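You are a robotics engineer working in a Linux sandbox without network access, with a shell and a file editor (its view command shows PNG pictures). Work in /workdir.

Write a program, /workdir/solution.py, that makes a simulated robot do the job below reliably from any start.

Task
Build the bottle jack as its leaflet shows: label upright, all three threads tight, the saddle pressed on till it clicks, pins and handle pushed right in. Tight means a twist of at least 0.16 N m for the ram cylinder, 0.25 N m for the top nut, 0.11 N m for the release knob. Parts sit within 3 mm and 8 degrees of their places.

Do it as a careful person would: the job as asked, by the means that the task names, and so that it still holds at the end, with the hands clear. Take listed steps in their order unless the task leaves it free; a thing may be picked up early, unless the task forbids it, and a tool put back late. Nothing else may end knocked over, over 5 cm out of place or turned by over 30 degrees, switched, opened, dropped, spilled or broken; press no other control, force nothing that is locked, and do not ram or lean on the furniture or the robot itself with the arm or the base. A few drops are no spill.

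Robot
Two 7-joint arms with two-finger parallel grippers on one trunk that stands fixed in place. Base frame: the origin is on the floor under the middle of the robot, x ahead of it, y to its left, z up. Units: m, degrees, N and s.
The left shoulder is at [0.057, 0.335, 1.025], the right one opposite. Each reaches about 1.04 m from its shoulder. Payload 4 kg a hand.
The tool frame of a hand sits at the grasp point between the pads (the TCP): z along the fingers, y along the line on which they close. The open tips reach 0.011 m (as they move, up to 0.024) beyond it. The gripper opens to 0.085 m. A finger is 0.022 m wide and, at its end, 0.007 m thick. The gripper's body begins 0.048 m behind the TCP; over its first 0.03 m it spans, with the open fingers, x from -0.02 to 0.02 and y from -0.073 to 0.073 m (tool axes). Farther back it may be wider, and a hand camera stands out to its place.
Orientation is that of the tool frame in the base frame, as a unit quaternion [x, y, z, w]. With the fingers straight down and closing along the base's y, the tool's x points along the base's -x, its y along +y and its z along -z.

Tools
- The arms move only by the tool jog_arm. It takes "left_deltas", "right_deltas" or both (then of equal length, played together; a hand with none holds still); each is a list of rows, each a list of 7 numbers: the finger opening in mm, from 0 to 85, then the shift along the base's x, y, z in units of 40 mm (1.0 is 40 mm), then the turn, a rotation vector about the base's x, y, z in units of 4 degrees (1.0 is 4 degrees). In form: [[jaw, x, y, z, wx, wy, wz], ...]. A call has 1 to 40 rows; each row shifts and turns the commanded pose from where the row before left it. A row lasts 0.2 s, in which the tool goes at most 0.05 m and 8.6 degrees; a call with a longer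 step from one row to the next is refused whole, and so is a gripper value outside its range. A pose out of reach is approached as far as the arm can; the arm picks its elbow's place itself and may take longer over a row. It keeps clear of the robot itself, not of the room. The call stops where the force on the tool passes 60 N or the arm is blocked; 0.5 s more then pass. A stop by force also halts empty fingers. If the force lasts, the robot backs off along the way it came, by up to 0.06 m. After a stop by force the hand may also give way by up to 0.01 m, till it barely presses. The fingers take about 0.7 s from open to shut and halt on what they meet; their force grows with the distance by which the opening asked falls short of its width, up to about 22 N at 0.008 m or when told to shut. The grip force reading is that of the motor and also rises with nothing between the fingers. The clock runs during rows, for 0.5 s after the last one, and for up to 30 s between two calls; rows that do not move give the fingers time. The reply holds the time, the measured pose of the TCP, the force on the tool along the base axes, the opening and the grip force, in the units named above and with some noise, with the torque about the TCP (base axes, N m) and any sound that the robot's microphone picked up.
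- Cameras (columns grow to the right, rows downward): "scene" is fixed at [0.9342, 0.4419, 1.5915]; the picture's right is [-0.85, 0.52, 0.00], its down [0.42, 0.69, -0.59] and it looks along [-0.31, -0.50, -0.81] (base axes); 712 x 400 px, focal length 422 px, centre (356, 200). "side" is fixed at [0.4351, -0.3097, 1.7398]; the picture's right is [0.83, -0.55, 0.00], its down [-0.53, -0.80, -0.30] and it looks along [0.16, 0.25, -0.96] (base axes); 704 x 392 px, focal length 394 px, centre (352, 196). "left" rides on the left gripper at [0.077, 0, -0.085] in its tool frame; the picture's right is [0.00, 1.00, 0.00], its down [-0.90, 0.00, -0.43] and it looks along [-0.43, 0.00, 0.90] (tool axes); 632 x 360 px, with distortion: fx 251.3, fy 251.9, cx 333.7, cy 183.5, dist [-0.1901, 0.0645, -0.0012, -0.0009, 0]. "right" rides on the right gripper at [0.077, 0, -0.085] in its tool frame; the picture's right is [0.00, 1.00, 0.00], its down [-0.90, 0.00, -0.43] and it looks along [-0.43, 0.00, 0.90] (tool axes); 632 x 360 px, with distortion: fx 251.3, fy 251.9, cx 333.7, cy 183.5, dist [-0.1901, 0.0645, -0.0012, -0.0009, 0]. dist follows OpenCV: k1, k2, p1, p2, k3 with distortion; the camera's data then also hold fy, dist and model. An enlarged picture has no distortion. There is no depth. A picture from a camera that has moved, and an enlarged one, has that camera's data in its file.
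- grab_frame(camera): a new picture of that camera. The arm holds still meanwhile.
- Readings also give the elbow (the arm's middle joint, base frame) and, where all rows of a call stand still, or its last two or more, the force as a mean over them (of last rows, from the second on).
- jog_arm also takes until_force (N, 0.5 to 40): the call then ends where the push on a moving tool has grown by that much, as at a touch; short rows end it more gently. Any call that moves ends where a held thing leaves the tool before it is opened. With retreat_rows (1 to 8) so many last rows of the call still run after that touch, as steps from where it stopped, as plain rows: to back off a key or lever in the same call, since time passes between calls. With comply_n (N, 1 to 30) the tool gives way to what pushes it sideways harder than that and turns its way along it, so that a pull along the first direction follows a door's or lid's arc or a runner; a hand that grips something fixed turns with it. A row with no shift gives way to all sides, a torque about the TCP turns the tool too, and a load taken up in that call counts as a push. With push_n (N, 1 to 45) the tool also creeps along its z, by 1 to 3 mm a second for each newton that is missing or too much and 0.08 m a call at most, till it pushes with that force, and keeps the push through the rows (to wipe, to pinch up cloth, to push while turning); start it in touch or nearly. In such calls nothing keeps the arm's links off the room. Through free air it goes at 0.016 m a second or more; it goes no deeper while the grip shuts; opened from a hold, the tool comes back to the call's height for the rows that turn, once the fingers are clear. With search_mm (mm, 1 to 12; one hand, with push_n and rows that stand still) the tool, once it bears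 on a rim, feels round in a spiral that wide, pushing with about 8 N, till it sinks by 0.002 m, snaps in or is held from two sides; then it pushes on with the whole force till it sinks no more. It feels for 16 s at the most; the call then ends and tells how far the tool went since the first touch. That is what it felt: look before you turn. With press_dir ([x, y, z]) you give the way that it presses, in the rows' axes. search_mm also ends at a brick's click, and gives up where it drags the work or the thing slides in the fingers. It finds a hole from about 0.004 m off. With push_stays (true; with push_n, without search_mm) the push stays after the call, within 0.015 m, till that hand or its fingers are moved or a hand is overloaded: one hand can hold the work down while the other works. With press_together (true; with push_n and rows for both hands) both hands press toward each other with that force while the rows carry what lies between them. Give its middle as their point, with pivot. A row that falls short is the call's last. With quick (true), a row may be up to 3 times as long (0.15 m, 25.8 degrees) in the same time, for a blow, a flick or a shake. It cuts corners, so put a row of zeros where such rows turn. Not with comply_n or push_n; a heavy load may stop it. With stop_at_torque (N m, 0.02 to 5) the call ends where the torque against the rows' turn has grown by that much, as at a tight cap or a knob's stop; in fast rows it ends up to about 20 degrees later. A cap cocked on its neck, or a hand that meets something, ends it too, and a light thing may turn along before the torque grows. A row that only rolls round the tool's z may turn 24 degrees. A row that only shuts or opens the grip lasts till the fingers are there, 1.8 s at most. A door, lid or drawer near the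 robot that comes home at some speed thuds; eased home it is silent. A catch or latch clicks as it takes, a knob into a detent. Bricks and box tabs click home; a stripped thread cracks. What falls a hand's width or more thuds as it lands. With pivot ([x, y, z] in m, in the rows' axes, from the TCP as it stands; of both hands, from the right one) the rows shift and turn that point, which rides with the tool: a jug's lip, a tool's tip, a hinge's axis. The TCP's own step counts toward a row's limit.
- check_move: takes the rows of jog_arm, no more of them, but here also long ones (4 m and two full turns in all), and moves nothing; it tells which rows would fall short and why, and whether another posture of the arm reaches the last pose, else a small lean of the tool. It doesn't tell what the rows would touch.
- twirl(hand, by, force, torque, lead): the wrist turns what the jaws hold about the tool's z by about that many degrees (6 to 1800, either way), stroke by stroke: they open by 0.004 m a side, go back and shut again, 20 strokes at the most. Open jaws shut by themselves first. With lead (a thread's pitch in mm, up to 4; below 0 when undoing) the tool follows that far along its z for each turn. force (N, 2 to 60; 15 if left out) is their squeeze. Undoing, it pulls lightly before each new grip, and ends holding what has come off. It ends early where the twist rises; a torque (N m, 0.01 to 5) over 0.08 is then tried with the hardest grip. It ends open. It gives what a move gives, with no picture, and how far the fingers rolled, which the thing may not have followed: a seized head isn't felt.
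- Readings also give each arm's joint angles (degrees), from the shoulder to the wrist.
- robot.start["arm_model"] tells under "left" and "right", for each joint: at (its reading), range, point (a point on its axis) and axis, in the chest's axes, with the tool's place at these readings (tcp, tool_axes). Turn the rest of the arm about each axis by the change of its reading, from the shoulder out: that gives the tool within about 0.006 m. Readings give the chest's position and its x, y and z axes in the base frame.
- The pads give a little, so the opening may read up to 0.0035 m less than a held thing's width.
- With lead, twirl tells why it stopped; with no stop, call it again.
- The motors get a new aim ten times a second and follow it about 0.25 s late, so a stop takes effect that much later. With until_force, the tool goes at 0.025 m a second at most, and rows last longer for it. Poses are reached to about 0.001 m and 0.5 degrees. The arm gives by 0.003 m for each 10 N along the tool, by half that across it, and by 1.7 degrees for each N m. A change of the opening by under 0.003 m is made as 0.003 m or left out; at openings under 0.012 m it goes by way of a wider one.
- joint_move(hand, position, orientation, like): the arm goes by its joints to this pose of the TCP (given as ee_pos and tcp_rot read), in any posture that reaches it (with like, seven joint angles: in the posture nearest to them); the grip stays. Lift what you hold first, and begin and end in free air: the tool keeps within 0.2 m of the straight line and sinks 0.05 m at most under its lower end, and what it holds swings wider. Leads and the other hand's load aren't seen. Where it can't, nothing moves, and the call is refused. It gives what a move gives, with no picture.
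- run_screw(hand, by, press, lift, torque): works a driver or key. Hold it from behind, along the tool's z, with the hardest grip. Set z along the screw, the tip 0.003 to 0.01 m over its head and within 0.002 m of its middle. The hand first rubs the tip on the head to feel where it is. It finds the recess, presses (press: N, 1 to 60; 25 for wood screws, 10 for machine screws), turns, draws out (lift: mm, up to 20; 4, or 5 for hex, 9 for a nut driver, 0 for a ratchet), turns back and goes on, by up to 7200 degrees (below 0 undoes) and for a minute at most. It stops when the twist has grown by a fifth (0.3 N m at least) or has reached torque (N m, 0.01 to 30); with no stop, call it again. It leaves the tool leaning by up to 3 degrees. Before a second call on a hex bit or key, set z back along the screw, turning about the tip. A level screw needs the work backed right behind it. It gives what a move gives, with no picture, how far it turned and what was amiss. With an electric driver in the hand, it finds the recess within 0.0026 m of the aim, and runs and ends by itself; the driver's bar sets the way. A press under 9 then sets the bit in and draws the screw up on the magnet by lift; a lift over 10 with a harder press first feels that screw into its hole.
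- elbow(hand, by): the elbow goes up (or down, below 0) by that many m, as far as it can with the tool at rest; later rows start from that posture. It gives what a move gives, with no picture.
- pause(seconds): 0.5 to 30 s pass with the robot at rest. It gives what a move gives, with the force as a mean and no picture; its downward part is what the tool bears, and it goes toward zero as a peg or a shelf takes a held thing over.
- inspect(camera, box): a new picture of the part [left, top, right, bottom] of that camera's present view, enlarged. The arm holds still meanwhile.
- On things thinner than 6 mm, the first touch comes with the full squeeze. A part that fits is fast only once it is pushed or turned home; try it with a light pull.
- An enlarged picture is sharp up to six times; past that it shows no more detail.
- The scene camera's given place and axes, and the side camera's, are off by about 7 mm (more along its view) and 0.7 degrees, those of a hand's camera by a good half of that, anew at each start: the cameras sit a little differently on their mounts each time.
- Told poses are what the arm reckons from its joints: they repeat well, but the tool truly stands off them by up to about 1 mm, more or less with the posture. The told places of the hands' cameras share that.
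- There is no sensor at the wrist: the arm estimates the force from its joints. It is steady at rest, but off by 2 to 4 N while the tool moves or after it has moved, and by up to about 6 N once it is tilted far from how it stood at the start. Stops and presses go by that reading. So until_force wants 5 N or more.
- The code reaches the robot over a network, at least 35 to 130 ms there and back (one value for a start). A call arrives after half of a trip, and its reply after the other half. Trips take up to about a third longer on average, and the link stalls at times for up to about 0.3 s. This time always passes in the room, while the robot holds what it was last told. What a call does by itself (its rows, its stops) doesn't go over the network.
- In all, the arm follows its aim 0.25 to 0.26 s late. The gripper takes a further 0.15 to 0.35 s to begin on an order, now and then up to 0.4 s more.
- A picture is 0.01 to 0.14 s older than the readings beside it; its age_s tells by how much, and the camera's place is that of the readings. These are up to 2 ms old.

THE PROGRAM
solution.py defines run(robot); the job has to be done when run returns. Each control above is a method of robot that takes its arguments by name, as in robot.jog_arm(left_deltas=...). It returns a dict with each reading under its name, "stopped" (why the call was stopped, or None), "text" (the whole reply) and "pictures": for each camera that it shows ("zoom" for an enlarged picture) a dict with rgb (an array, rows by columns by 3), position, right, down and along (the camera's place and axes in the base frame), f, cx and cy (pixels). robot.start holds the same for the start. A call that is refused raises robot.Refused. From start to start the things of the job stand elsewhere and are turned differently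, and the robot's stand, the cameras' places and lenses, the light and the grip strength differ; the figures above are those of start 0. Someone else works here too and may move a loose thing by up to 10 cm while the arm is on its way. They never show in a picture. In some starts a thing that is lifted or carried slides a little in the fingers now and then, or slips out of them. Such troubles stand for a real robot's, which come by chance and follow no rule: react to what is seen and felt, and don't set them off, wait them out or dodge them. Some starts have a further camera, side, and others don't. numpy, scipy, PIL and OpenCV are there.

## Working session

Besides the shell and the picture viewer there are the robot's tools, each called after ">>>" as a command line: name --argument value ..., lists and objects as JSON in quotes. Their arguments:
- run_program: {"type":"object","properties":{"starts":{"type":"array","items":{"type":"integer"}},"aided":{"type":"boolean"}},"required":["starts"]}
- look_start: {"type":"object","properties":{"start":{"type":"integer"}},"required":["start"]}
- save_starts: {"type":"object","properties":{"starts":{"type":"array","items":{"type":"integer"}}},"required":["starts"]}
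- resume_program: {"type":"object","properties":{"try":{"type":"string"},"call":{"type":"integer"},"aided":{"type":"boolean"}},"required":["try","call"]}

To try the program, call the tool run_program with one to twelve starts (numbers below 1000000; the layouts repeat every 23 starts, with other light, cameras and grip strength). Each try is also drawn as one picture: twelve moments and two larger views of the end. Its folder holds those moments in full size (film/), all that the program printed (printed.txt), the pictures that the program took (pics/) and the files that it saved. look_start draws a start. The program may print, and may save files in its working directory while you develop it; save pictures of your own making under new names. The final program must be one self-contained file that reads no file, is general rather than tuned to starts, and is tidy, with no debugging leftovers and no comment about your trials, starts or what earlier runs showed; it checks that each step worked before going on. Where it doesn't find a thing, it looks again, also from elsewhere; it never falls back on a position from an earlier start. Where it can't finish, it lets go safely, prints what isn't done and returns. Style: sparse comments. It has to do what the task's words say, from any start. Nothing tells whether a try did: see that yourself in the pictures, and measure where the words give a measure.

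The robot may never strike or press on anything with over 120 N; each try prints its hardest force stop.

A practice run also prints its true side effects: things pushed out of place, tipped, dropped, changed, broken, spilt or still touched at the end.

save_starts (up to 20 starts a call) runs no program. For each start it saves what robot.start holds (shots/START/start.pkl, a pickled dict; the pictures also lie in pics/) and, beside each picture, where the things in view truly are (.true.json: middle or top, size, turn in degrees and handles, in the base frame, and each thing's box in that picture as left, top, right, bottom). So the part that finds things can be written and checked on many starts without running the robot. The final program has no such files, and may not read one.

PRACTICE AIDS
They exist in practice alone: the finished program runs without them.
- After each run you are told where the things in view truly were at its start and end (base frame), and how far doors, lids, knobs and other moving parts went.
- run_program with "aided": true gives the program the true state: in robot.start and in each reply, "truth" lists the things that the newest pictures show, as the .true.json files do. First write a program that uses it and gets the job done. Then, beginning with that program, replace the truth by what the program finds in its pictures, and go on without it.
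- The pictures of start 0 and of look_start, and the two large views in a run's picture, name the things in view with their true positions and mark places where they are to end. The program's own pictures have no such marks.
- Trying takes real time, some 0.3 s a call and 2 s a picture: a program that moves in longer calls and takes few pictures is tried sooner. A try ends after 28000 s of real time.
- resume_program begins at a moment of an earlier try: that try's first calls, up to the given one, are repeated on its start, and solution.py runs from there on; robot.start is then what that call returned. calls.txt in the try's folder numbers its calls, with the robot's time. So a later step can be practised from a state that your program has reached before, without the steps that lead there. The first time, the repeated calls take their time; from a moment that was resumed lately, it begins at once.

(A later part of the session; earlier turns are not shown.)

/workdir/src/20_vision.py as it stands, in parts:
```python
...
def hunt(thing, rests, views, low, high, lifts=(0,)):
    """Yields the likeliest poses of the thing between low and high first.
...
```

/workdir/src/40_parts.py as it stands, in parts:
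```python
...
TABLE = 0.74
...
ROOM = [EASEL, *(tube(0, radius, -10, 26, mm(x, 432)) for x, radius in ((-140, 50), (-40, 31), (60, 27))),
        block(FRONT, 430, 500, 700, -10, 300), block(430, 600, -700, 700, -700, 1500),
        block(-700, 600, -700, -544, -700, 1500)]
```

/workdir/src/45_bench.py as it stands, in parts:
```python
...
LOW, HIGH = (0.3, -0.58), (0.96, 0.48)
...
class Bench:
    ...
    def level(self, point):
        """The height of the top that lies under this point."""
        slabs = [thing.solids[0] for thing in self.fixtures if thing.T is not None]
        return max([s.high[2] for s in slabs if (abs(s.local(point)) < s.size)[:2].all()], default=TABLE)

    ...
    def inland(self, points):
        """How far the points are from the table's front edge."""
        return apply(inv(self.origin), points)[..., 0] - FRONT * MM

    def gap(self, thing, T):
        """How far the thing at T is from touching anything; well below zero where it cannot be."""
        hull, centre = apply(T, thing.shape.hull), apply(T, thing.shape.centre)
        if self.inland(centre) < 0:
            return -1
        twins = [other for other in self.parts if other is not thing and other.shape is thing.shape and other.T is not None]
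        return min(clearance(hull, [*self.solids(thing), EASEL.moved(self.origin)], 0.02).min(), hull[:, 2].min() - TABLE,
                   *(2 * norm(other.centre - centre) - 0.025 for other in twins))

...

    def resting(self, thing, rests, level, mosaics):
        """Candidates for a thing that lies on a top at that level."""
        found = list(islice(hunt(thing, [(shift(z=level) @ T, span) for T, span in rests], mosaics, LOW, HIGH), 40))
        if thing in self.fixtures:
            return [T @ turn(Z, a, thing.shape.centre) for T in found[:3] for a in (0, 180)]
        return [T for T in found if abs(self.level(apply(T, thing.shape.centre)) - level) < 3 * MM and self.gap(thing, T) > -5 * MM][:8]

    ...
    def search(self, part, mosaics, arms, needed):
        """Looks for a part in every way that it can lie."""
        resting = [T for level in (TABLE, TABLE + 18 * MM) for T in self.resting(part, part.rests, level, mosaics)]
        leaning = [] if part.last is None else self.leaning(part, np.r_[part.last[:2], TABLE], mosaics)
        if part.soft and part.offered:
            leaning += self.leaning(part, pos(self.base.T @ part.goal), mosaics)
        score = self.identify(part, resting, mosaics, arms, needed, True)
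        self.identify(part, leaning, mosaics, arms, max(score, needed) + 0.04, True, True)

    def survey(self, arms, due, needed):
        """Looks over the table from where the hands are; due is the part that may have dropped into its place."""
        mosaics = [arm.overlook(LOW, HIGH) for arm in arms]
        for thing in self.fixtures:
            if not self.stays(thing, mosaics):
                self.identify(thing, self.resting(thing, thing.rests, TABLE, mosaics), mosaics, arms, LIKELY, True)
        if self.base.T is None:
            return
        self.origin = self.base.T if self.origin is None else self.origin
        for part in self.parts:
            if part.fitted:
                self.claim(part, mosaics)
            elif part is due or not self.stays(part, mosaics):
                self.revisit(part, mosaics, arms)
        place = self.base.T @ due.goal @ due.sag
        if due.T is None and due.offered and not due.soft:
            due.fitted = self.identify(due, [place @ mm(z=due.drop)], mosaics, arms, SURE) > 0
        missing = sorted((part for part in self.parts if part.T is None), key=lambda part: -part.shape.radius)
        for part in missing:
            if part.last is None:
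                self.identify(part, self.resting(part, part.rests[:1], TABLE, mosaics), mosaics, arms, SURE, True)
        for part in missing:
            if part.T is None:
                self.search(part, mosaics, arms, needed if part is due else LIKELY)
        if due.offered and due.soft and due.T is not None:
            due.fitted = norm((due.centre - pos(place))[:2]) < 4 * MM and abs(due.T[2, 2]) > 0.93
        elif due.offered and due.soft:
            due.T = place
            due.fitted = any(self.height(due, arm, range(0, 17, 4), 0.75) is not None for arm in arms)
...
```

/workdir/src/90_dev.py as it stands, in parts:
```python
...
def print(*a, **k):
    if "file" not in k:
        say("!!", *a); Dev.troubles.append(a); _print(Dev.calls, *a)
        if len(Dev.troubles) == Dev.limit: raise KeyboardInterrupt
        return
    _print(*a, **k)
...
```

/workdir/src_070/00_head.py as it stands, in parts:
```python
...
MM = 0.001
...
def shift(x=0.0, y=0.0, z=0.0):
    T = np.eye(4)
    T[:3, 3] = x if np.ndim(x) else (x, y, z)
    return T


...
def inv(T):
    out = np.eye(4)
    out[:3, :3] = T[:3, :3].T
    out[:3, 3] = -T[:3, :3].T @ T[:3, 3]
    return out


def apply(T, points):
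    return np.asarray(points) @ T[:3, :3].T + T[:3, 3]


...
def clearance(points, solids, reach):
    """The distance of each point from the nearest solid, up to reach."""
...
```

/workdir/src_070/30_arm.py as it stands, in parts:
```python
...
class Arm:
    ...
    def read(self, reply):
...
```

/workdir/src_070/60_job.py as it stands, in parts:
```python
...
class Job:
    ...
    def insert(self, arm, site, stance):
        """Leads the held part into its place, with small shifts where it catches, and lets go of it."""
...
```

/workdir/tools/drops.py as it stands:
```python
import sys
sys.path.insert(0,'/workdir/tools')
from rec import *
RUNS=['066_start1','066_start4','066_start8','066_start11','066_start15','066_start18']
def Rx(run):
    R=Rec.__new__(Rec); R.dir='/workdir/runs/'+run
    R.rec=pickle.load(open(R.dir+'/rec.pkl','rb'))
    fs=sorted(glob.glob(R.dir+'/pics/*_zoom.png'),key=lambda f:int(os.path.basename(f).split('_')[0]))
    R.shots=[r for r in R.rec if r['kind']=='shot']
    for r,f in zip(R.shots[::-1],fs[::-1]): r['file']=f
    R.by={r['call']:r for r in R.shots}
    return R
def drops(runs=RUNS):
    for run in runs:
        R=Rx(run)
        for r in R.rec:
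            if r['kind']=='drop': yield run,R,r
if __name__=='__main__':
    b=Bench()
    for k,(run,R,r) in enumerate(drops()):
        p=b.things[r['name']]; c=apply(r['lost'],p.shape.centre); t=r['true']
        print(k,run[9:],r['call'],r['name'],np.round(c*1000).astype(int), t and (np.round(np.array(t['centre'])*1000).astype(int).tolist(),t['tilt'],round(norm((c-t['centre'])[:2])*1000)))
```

```bash
cd /workdir; export OMP_NUM_THREADS=1 OPENBLAS_NUM_THREADS=1; python3 - <<'E'
import sys; sys.path.insert(0,'tools'); from ed import *
sub('45_bench.py','''    def resting(self, thing, rests, level, mosaics):
        """Candidates for a thing that lies on a top at that level."""
        found = list(islice(hunt(thing, [(shift(z=level) @ T, span) for T, span in rests], mosaics, LOW, HIGH), 40))''',
'''    def resting(self, thing, mosaics, rest=0, level=TABLE):
        """Candidates for a thing that lies in one of its rests on a top at that level."""
        pose, span = thing.rests[rest]
        found = list(islice(hunt(thing, [(shift(z=level) @ pose, span)], mosaics, LOW, HIGH), 40))''',
'''        resting = [T for level in (TABLE, TABLE + 18 * MM) for T in self.resting(part, part.rests, level, mosaics)]''',
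'''        ways = product(range(len(part.rests)), (TABLE, TABLE + 18 * MM))
        resting = [T for rest, level in ways for T in self.resting(part, mosaics, rest, level)]''',
'self.resting(thing, thing.rests, TABLE, mosaics)','self.resting(thing, mosaics)',
'self.resting(part, part.rests[:1], TABLE, mosaics)','self.resting(part, mosaics)')
E
python3 tools/drops.py | wc -l; (timeout 570 python3 tools/droptest.py $(seq 0 2 60) > /tmp/n1.txt 2>&1 & timeout 570 python3 tools/droptest.py $(seq 1 2 60) > /tmp/n2.txt 2>&1; wait); cat /tmp/n1.txt /tmp/n2.txt | sort -n | cut -c1-130
```

```text
74
0 wiper ring 2s 0.00 0.53@7 0.60@3 e[ 0.2  1.  -2.9] t15 gap -3.3 true 28
1 plunger pin 8s 0.00 0.61@1 0.00 e[ 0.8 -0.5 -0.2] t85 gap -0.6 true 128
2 post pin 8s 0.00 0.53@0 0.63@1 e[ 0.4 -0.3 -0.8] t179 gap -0.9 true 90
3 top nut 20s 0.00 0.62@1 0.00 e[ 0.7 -0.3  0. ] t0 gap -0.0 true 0
4 saddle 0s 0.63@1 e[ 1.  -0.7  0.1] t0 gap -8.0 true 0
5 handle 24s 0.00 0.48@14 0.73@2 e[-0.   0.8  1.8] t97 gap 1.9 true 15
6 plunger 0s 0.53@1 e[ 0.8 -0.4 -0.1] t0 gap -6.2 true 0
7 release knob 11s 0.00 0.43@458 0.00 e[-125.7  440.1    4.5] t0 gap -0.0 true 60
8 O-ring 3s 0.00 0.54@7 0.67@1 e[ 0.9 -0.8 -0.9] t14 gap -1.2 true 15
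9 lever 77s 0.00 0.71@1 0.00 e[ 1.  -0.1 -0.3] t0 gap -0.0 true 0
10 ram 25s 0.00 0.55@1 0.00 e[-0.1 -0.6  0.5] t0 gap -0.0 true 0
11 oil tank 15s 0.00 0.70@1 0.00 e[ 0.2 -0.6  1. ] t90 gap 0.1 true 90
12 release knob 12s 0.00 0.61@2 0.00 e[-1.8  0.2  0.6] t90 gap 0.0 true 90
13 plunger 0s 0.61@2 e[-1.9 -0.1 -0.2] t0 gap -6.2 true 0
14 top nut 17s 0.00 0.67@2 0.00 e[-1.5 -0.5  0. ] t0 gap -0.0 true 0
15 post pin 7s 0.00 0.53@1 0.00 e[-1.3 -0.1 -0.2] t84 gap -0.0 true 165
16 plunger pin 6s 0.00 0.00 0.62@2 e[-1.7 -0.1 -0.1] t117 gap -0.3 true 37
17 saddle 11s 0.00 0.69@1 0.00 e[-1.3 -0.5  0. ] t0 gap 0.4 true 0
18 wiper ring 2s 0.00 0.58@1 0.00 e[-1.   0.4  0.1] t0 gap -0.0 true 180
19 lever 80s 0.00 0.59@2 0.00 e[-1.7 -0.1 -0.3] t0 gap 0.0 true 0
20 O-ring 2s 0.00 0.49@10 0.81@2 e[-1.4 -0.6  0.5] t23 gap -0.2 true 23
21 handle 24s 0.00 0.00 0.78@2 e[-1.8 -0.1 -0.2] t94 gap 0.2 true 13
22 ram 21s 0.00 0.55@3 0.00 e[-1.  -2.2  0.5] t0 gap 0.1 true 0
23 oil tank 17s 0.00 0.69@1 0.00 e[-1.4 -0.5  0. ] t90 gap 0.1 true 90
24 plunger pin 7s 0.00 0.00 0.00 NONE true 150
25 release knob 12s 0.00 0.44@3 0.00 e[-2.5  0.8  0.6] t90 gap 0.0 true 90
26 plunger 0s 0.58@1 e[-0.9  0.3 -0.1] t0 gap -6.2 true 0
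27 wiper ring 2s 0.00 0.86@2 0.00 e[-1.9  0.8  0.1] t0 gap -0.0 true 180
28 post pin 7s 0.00 0.62@2 0.00 e[-1.7  0.5 -0.2] t84 gap -0.0 true 30
29 saddle 11s 0.00 0.56@3 0.00 e[-2.5  0.6  0.5] t40 gap 0.0 true 39
30 top nut 17s 0.00 0.00 0.64@2 e[-1.5  0.3  0.5] t18 gap -0.1 true 18
31 lever 80s 0.00 0.72@1 0.00 e[-1.1  0.2 -0.3] t0 gap -0.1 true 0
32 handle 21s 0.00 0.00 0.75@1 e[-0.7  0.1 -0.5] t82 gap -1.4 true 28
33 O-ring 0s 0.59@1 e[-1.2 -0.1  0.4] t0 gap -0.1 true 10
34 oil tank 16s 0.00 0.00 0.67@1 e[-1.2 -0.   0.8] t77 gap 0.1 true 77
35 ram cylinder 13s 0.00 0.63@2 0.00 e[-2.3  0.1 -0.1] t90 gap -0.0 true 90
36 ram 23s 0.00 0.00 0.00 NONE true 0
37 post pin 8s 0.00 0.67@0 0.00 e[-0.1  0.1 -0.2] t85 gap 0.2 true 13
38 plunger pin 7s 0.00 0.00 0.57@2 e[ 0.4 -1.1 -1.8] t104 gap -1.2 true 16
39 saddle 11s 0.00 0.63@1 0.00 e[-0.4  0.1  0.5] t40 gap 0.0 true 39
40 handle 22s 0.00 0.74@1 0.00 e[-0.4 -0.1 -0.7] t89 gap 0.1 true 167
41 O-ring 2s 0.00 0.00 0.76@1 e[-0.2 -0.5  0.1] t34 gap -0.3 true 34
42 release knob 11s 0.00 0.60@1 0.00 e[-0.3  0.6  0.6] t90 gap -0.0 true 90
43 plunger 34s 0.00 0.58@1 0.00 e[-0.3  0.8  0. ] t0 gap 0.3 true 0
44 wiper ring 2s 0.00 0.00 0.78@2 e[-1.3  0.2 -1.2] t24 gap -1.8 true 24
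45 top nut 18s 0.00 0.68@0 0.00 e[-0.2  0.3  0. ] t0 gap -0.0 true 0
46 lever 0s 0.55@1 e[-0.1  1.2 -0.4] t0 gap -0.0 true 0
47 oil tank 16s 0.00 0.73@1 0.00 e[-0.5  0.1 -0. ] t0 gap 0.1 true 0
48 ram cylinder 15s 0.00 0.54@2 0.00 e[-1.8  0.5 -0.1] t90 gap -0.3 true 90
50 post pin 7s 0.00 0.61@2 0.00 e[ 1.  -1.6 -0.2] t84 gap 0.0 true 109
52 lever 83s 0.00 0.73@2 0.00 e[ 0.9 -1.6 -0.3] t0 gap -1.7 true 0
54 release knob 11s 0.00 0.63@1 0.00 e[ 0.5 -0.8  0.5] t180 gap -0.0 true 180
56 saddle 11s 0.00 0.60@1 0.00 e[ 1.  -0.8  0. ] t180 gap 0.0 true 180
```

```bash
cd /workdir; export OMP_NUM_THREADS=1 OPENBLAS_NUM_THREADS=1; sed -n '/^def clearance/,/^$/p' src/00_head.py; python3 - <<'E'
import sys; sys.path.insert(0,'tools'); from ed import *
sub('45_bench.py','''        if self.inland(centre) < 0:
            return -1''','''        if self.inland(centre) < 0 or clearance(apply(inv(self.origin), [centre]), ROOM, MM)[0] < 0:
            return -1''')
E
(timeout 500 python3 tools/droptest.py 7 24 57 59 61 63 65 67 69 71 73 > /tmp/n1.txt 2>&1 & timeout 500 python3 tools/droptest.py 49 51 53 55 58 60 62 64 66 68 70 72 > /tmp/n2.txt 2>&1; wait); cat /tmp/n1.txt /tmp/n2.txt | sort -n | cut -c1-130; python3 tools/drops.py | sed -n '8p;25p;37p'; cat exp/chaos.py
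```

```text
def clearance(points, solids, reach):
    """The distance of each point from the nearest solid, up to reach."""
    flat = points.reshape(-1, 3)
    order = np.argsort(flat[:, 2])
    flat = flat[order]
    x, y, z = np.ascontiguousarray(flat.T)
    low, high = flat.min(0) - reach, flat.max(0) + reach
    nearest = np.full(len(flat), reach)
    for s in solids:
        if (s.low < high).all() and (s.high > low).all():
            (x0, y0, z0), (x1, y1, z1) = s.low - reach, s.high + reach
            a, b = np.searchsorted(z, (z0, z1))
            i = a + np.flatnonzero((x[a:b] > x0) & (x[a:b] < x1) & (y[a:b] > y0) & (y[a:b] < y1))
            if len(i):
                nearest[i] = np.minimum(nearest[i], s.distance(flat[i]))
    out = np.empty(len(flat))
    out[order] = nearest
    return out.reshape(points.shape[:-1])

7 release knob 10s 0.00 0.43@458 0.00 e[-125.7  440.1    4.5] t0 gap -0.0 true 60
24 plunger pin 6s 0.00 0.00 0.00 NONE true 150
49 ram 20s 0.00 0.61@1 0.00 e[-0.3  0.4  0.5] t0 gap 0.1 true 0
51 O-ring 0s 0.81@1 e[ 0.8 -0.7  0.3] t0 gap -0.0 true 0
53 wiper ring 2s 0.00 0.50@7 0.78@2 e[ 0.9 -0.7  1.3] t27 gap -0.1 true 28
55 plunger pin 6s 0.00 0.55@2 0.00 e[ 1.2 -0.9 -0.2] t85 gap 0.3 true 16
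57 top nut 16s 0.00 0.70@2 0.00 e[ 2. -1.  0.] t0 gap -0.0 true 0
63 wiper ring 2s 0.00 0.74@2 0.00 e[-1.2 -1.   0.1] t0 gap -0.0 true 180
64 lever 79s 0.00 0.43@1 0.00 e[-0.5 -0.1 -0. ] t90 gap 0.0 true 90
65 release knob 11s 0.00 0.56@1 0.00 e[-0.1 -1.   0.5] t180 gap -0.0 true 180
66 top nut 0s 0.59@1 e[-0.5 -0.3  0. ] t0 gap -0.0 true 0
67 handle 19s 0.00 0.75@2 0.00 e[ 0.5 -1.6 -0.7] t89 gap -0.1 true 13
68 plunger pin 7s 0.00 0.61@2 0.00 e[-1.2 -1.5 -0.2] t84 gap -0.8 true 8
69 O-ring 0s 0.67@2 e[-1.5 -0.6 -0.9] t0 gap -0.1 true 2
70 post pin 6s 0.00 0.00 0.00 NONE true 119
71 plunger 33s 0.00 0.49@2 0.00 e[-1.3 -1.9  0. ] t0 gap 0.3 true 0
72 oil tank 16s 0.00 0.00 0.00 NONE true 90
73 ram 21s 0.00 0.54@1 0.00 e[-0.6 -0.7 -0.2] t90 gap 0.0 true 90
7 1 499 release knob [ 630 -165  859] ([677, -161, 749], 60, 47)
24 8 125 plunger pin [ 481 -243  843] ([385, -238, 747], 150, 96)
36 8 746 ram [575 276 849] ([575, 276, 820], 0, 0)
Dev.limit = 22; Dev.chaos = None
@wrapm(Job, "travel")
def _(f, job, arm, postures, T):
    if Dev.chaos is None:
        Dev.rng = np.random.default_rng(int(abs(job.arms[0].mount[0, 3]) * 1e8) % 100000)
        Dev.chaos = set(Dev.rng.choice([p.name for p in job.bench.parts], 5, replace=False))
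    if not arm.load or arm.load.name not in Dev.chaos: return f(job, arm, postures, T)
    Dev.chaos.remove(arm.load.name); job.park(arm.partner); rng = Dev.rng
    path = [arm.q, *find_route(arm, postures, job.bench.obstacles() + arm.partner.bulk(arm.partner.q))]
    qs = np.concatenate([np.linspace(p, q, int(np.abs(p - q).max() / 3) + 2) for p, q in zip(path, path[1:])])
    k = int(rng.uniform(0, 1) ** 1.5 * (len(qs) - 3))
    for q in path[1:]:
        if np.abs(qs - q).max(1).argmin() < k: arm.swing(q)
    if k: arm.swing(qs[k])
    way = unit(pos(arm.linkage.forward(qs[min(k + 2, len(qs) - 1)])[0][0]) - pos(arm.T)) * rng.uniform(0.1, 0.4); way[2] = max(way[2], 0)
    part, lost = arm.load, arm.T @ arm.held; arm.load = None; arm.jaw = min(arm.opening + 14, 85)
    arm.jog([np.r_[way, 0, 0, 0]] * 3, None); part.vanish(lost); say("CHAOS", part.name, v3(part.last))
    raise Trouble("chaos")
```

```bash
cd /workdir; sed -n '1,/^class Shape/p' src/00_head.py; cat src/10_hand.py; cat src/[0-8]*.py > /tmp/final.py; python3 - <<'E'
import re,ast
s=open('/tmp/final.py').read(); t=ast.parse(s)
names=set()
for n in ast.walk(t):
    if isinstance(n,(ast.FunctionDef,ast.ClassDef)): names.add(n.name)
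    elif isinstance(n,ast.Name) and isinstance(n.ctx,ast.Store): names.add(n.id)
    elif isinstance(n,ast.Attribute) and isinstance(n.ctx,ast.Store): names.add(n.attr)
    elif isinstance(n,ast.alias): names.add(n.asname or n.name)
    elif isinstance(n,ast.arg): names.add(n.arg)
print('once:',[n for n in sorted(names) if len(re.findall(r'\b'+re.escape(n)+r'\b',s))<2])
print('long lines',sum(len(l)>130 for l in s.splitlines()),max(map(len,s.splitlines())))
E
```

```text
"""Builds the bottle jack with two arms, finding and checking every part by fitting its edges in pictures."""
import re
from collections import namedtuple
from contextlib import suppress
from functools import cached_property, lru_cache
from itertools import islice, product

import cv2
import numpy as np
from scipy.linalg import block_diag
from scipy.spatial.transform import Rotation

MM = 0.001
X, Y, Z = np.eye(3)


# ---------------------------------------------------------------- geometry

def unit(v):
    v = np.asarray(v, float)
    return v / np.maximum(np.linalg.norm(v, axis=-1, keepdims=True), 1e-12)


def norm(v):
    return float(np.linalg.norm(v))


def wrap(degrees, period=360):
    return (degrees + period / 2) % period - period / 2


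def shift(x=0.0, y=0.0, z=0.0):
    T = np.eye(4)
    T[:3, 3] = x if np.ndim(x) else (x, y, z)
    return T


def mm(x=0.0, y=0.0, z=0.0):
    return shift(x * MM, y * MM, z * MM)


def turn(axis, degrees, about=(0, 0, 0)):
    T = np.eye(4)
    T[:3, :3] = cv2.Rodrigues(unit(axis) * np.radians(degrees))[0]
    T[:3, 3] = about - T[:3, :3] @ about
    return T


def frame(p, y, z):
    """The pose at p with that z axis and a y axis as near to y as it can be."""
    z = unit(z)
    x = unit(np.cross(y, z))
    T = shift(p)
    T[:3, :3] = np.c_[x, np.cross(z, x), z]
    return T


def inv(T):
    out = np.eye(4)
    out[:3, :3] = T[:3, :3].T
    out[:3, 3] = -T[:3, :3].T @ T[:3, 3]
    return out


def apply(T, points):
    return np.asarray(points) @ T[:3, :3].T + T[:3, 3]


def pos(T):
    return T[:3, 3].copy()


def yaw_of(T):
    return np.degrees(np.arctan2(T[1, 0], T[0, 0]))


def angle(a, b):
    return float(np.degrees(np.arccos(np.clip(unit(a) @ unit(b), -1, 1))))


def rotvec(R):
    return Rotation.from_matrix(R[:3, :3]).as_rotvec()


def twist_of(T):
    return np.r_[T[:3, 3], rotvec(T)]


def from_twist(v):
    T = shift(v[:3])
    T[:3, :3] = cv2.Rodrigues(np.array(v[3:], float))[0]
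    return T


def blend(A, B, t):
    T = from_twist(np.r_[0, 0, 0, rotvec(B[:3, :3] @ A[:3, :3].T) * t]) @ A
    T[:3, 3] = pos(A) + (pos(B) - pos(A)) * t
    return T


def apart(A, B):
    """Distance and angle in degrees between two poses."""
    return norm(pos(A) - pos(B)), np.degrees(norm(rotvec(inv(A) @ B)))


def adjoint(T):
    R = T[:3, :3]
    return np.block([[R, np.cross(pos(T), R.T).T], [0 * R, R]])


def slack(F, along, about):
    """Weighs a small motion by how far, in mm and degrees, it may go along and about the axes of F."""
    return adjoint(inv(F)) / np.r_[np.ones(3) * along * MM, np.ones(3) * np.radians(about)][:, None]


EYE = np.eye(4)
ALONG_X = turn(Y, 90)
ALONG_Y = turn(X, -90)


class Solid:
    """A box (three half sizes) or a tube (inner radius, outer radius, half length) about the origin of T."""

    def __init__(self, T, size, tube=False):
        self.T, self.size, self.tube = T, np.asarray(size, float), tube
        self.radius = norm(self.size[1:] if tube else self.size)
        half = np.abs(T[:3, :3]) @ (self.size[[1, 1, 2]] if tube else self.size)
        self.low, self.high = T[:3, 3] - half, T[:3, 3] + half

    def moved(self, T):
        return Solid(T @ self.T, self.size, self.tube)

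    def local(self, points):
        return (points - self.T[:3, 3]) @ self.T[:3, :3]

    def distance(self, points):
        p = self.local(points)
        if self.tube:
            inner, outer, half = self.size
            r = np.hypot(p[:, 0], p[:, 1])
            d = np.c_[np.maximum(r - outer, inner - r) if inner else r - outer, np.abs(p[:, 2]) - half]
        else:
            d = np.abs(p) - self.size
        return np.linalg.norm(np.maximum(d, 0), axis=1) + np.minimum(d.max(1), 0)

    def hides(self, points, eye, skin=0.7 * MM):
        p = self.local(points)
        d = self.local(eye) - p + 1e-12
        axes = [2] if self.tube else [0, 1, 2]
        half = np.maximum(self.size[axes] - skin, 0.2 * MM)
        a, b = (-half - p[:, axes]) / d[:, axes], (half - p[:, axes]) / d[:, axes]
        near, far = np.maximum(np.minimum(a, b).max(1), 0), np.minimum(np.maximum(a, b).min(1), 1)
        if not self.tube:
            return near < far
        dd = (d[:, :2] ** 2).sum(1)
        mid = -(p[:, :2] * d[:, :2]).sum(1) / dd
        miss = (p[:, :2] ** 2).sum(1) - mid ** 2 * dd
        out = np.sqrt(np.maximum((self.size[1] - skin) ** 2 - miss, 0) / dd)
        near, far = np.maximum(near, mid - out), np.minimum(far, mid + out)
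        if not self.size[0]:
            return near < far
        bore = np.sqrt(np.maximum((self.size[0] + skin) ** 2 - miss, 0) / dd)
        return (near < far) & ((near < mid - bore) | (far > mid + bore))

    def surface(self, spacing):
        def ticks(half):
            return np.linspace(-half, half, int(np.ceil(2 * half / spacing)) + 1)
        if not self.tube:
            grid = np.stack(np.meshgrid(*map(ticks, self.size)), -1).reshape(-1, 3)
            return apply(self.T, grid[(np.abs(grid) > self.size - 1e-9).any(1)])
        inner, outer, half = self.size
        radii = (inner + outer) / 2 + ticks((outer - inner) / 2)
        circles = [(outer, z) for z in ticks(half)] + [(r, z) for r in radii[:-1] for z in (-half, half)]
        return apply(self.T, np.concatenate([circle(r, z, int(6.3 * r / spacing) + 1) for r, z in circles]))


def circle(r, z, count):
    a = np.arange(count) * 2 * np.pi / count
    return np.c_[r * np.cos(a), r * np.sin(a), np.full(count, z)]


def block(x0, x1, y0, y1, z0, z1, T=EYE):
    return Solid(T @ mm((x0 + x1) / 2, (y0 + y1) / 2, (z0 + z1) / 2), np.abs([x1 - x0, y1 - y0, z1 - z0]) * MM / 2)


def tube(inner, outer, z0, z1, T=EYE):
    return Solid(T @ mm(z=(z0 + z1) / 2), np.array([inner, outer, (z1 - z0) / 2]) * MM, True)


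def hidden(points, eye, solids):
    out = np.zeros(len(points), bool)
    if not len(points):
        return out
    middle = points.mean(0)
    reach = np.sqrt(((points - middle) ** 2).sum(1).max())
    ray = eye - middle
    for s in solids:
        c = s.T[:3, 3] - middle
        if norm(c - ray * np.clip(c @ ray / (ray @ ray), 0, 1)) < reach + s.radius:
            out |= s.hides(points, eye)
    return out


def clearance(points, solids, reach):
    """The distance of each point from the nearest solid, up to reach."""
    flat = points.reshape(-1, 3)
    order = np.argsort(flat[:, 2])
    flat = flat[order]
    x, y, z = np.ascontiguousarray(flat.T)
    low, high = flat.min(0) - reach, flat.max(0) + reach
    nearest = np.full(len(flat), reach)
    for s in solids:
        if (s.low < high).all() and (s.high > low).all():
            (x0, y0, z0), (x1, y1, z1) = s.low - reach, s.high + reach
            a, b = np.searchsorted(z, (z0, z1))
            i = a + np.flatnonzero((x[a:b] > x0) & (x[a:b] < x1) & (y[a:b] > y0) & (y[a:b] < y1))
            if len(i):
                nearest[i] = np.minimum(nearest[i], s.distance(flat[i]))
    out = np.empty(len(flat))
    out[order] = nearest
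    return out.reshape(points.shape[:-1])


Edges = namedtuple("Edges", "at along weight")


class Shape:

# ---------------------------------------------------------------- the gripper

MOUNT = frame([0.077, 0, -0.0845], [-0.9026, 0, -0.4305], [-0.4305, 0, 0.9026])


def tip_reach(opening):
    """How far the fingertips stand beyond the TCP at that opening, in mm."""
    return np.sqrt(57.5 ** 2 - (opening / 2 - 5.7) ** 2) - 34


def link(a, b, thick, wide):
    a, b = np.array([0, *a]), np.array([0, *b])
    return block(-thick, thick, -wide, wide, -thick / 2, norm(b - a) + thick / 2, frame(a * MM, X, b - a))


@lru_cache(None)
def gripper(opening):
    """Pads and the rest of the hand as solids in the tool frame; the opening is in whole mm."""
    y, tip = opening / 2, tip_reach(opening)
    knuckle = np.array([y + 7.5, tip - 44.5])
    swing = np.arctan2(37, 44) - np.arctan2(knuckle[0] - 13.2, knuckle[1] + 77.5)
    crank = np.array([30.6, -83.5]) + 31.8 * np.array([np.cos(swing - 0.13), np.sin(swing - 0.13)])
    pads = [block(-11, 11, y, y + 7.5, tip - 37.5, tip)]
    body = [block(-8, 8, y + 7, y + 13, tip - 40, tip - 9),
            block(-13.5, 13.5, y + 1, y + 29, tip - 56, tip - 38),
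            link((13.2, -77.5), knuckle, 6, 19.5),
            link(crank, knuckle + (18, -6.5), 6, 14),
            link((30.6, -83.5), crank, 7, 10)]
    pads, body = ([s.moved(turn(Z, a)) for s in side for a in (0, 180)] for side in (pads, body))
    body += [block(-38, 38, -38, 38, -100, -62), tube(0, 43, -220, -88),
             block(30, 100, -24, 24, -128, -72), block(0, 85, -48, 48, -205, -140)]
    return pads, body


@lru_cache(None)
def hand_points(opening, coarse):
    """Points over the hand, each with the room that it needs."""
    pads, body = gripper(opening)
    groups = [(pads + [body[0], body[5]], 4, 0.8), (body[1:5] + body[6:10], 8, 3), (body[10:], 14, 8)]
    return np.concatenate([np.c_[p, np.full(len(p), margin * MM)] for solids, spacing, margin in groups
                           for p in (s.surface(spacing * MM * (2 if coarse else 1)) for s in solids)])


@lru_cache(None)
def hand_corners(opening):
    """The corners of the pads, the knuckles and the camera, with the room that each needs over the table."""
    pads, body = gripper(opening)
    groups = [(pads, 1.7), ([body[1], body[3], body[6], body[8]], 8), (body[-2:], 15)]
    signs = np.array(list(product((-1, 1), repeat=3)))
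    return np.concatenate([np.c_[apply(s.T, signs * s.size), np.full(8, floor * MM)] for solids, floor in groups for s in solids])


def pad_faces(opening):
    """The edges of the pads' light side faces, which the hand's camera always sees."""
    y, tip = opening / 2, tip_reach(opening)
    lines = [((y + 1.5, tip - 36), (y + 1.5, tip - 4)), ((y + 6.6, tip - 36), (y + 6.6, tip - 13)),
             ((y + 2, tip - 37), (y + 6.1, tip - 37))]
    lines = np.array([[(11, side * y, z) for y, z in line] for line in lines for side in (-1, 1)]) * MM
    at = np.linspace(lines[:, 0], lines[:, 1], 12)
    span = np.broadcast_to(lines[:, 1] - lines[:, 0], at.shape).reshape(-1, 3)
    return Edges(at.reshape(-1, 3), unit(span), np.sqrt(np.linalg.norm(span, axis=1) * 0.03) / 12)


def pad_patches(opening):
    """Points on those light faces, and points on the dark fingers round them."""
    y, tip = opening / 2, tip_reach(opening)
    light = [(a, b) for a in (2.4, 5.7) for b in (16, 23, 30, 35.8)]
    dark = [(7.8, 18), (7.8, 24), (7.8, 30), (0.4, 20), (0.4, 30), (4, 38.6)]
    return [np.array([(11, side * (y + a), tip - b) for a, b in patch for side in (-1, 1)]) * MM for patch in (light, dark)]
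once: []
long lines 9 137
```

```bash
cd /workdir && ls && ls runs | tail -30 && wc -l src/*.py && cat tools/mk.sh
```

```text
__pycache__
exp
lib0.py
pics
runs
shots
solution.py
src
src_047
src_056
src_057
src_062
src_065
src_066
src_067
src_069
src_070
start0
tools
067_start39
067_start40
067_start42
067_start44
067_start45
068_start0
069_start46
069_start47
069_start48
069_start49
069_start50
069_start51
069_start52
069_start53
069_start54
069_start55
069_start56
069_start57
070_start58
070_start59
070_start60
070_start61
070_start62
070_start63
070_start64
070_start65
070_start66
070_start67
070_start68
070_start79
   329 src/00_head.py
    70 src/10_hand.py
    40 src/15_shapes.py
   244 src/20_vision.py
   287 src/30_arm.py
   219 src/40_parts.py
   310 src/45_bench.py
   184 src/50_plan.py
   474 src/60_job.py
   164 src/90_dev.py
  2321 total
# usage: mk.sh [state.pkl|-] [experiment.py]
cd /workdir; (cat src/[0-8]*.py; head -1 tools/truthmap.py; cat src/90_dev.py
if [ -n "$1" ] && [ "$1" != "-" ]; then echo "RESUME = '$(base64 -w0 $1)'"; fi
if [ -n "$2" ]; then cat $2; fi) > solution.py; python3 -m py_compile solution.py && wc -l solution.py
```

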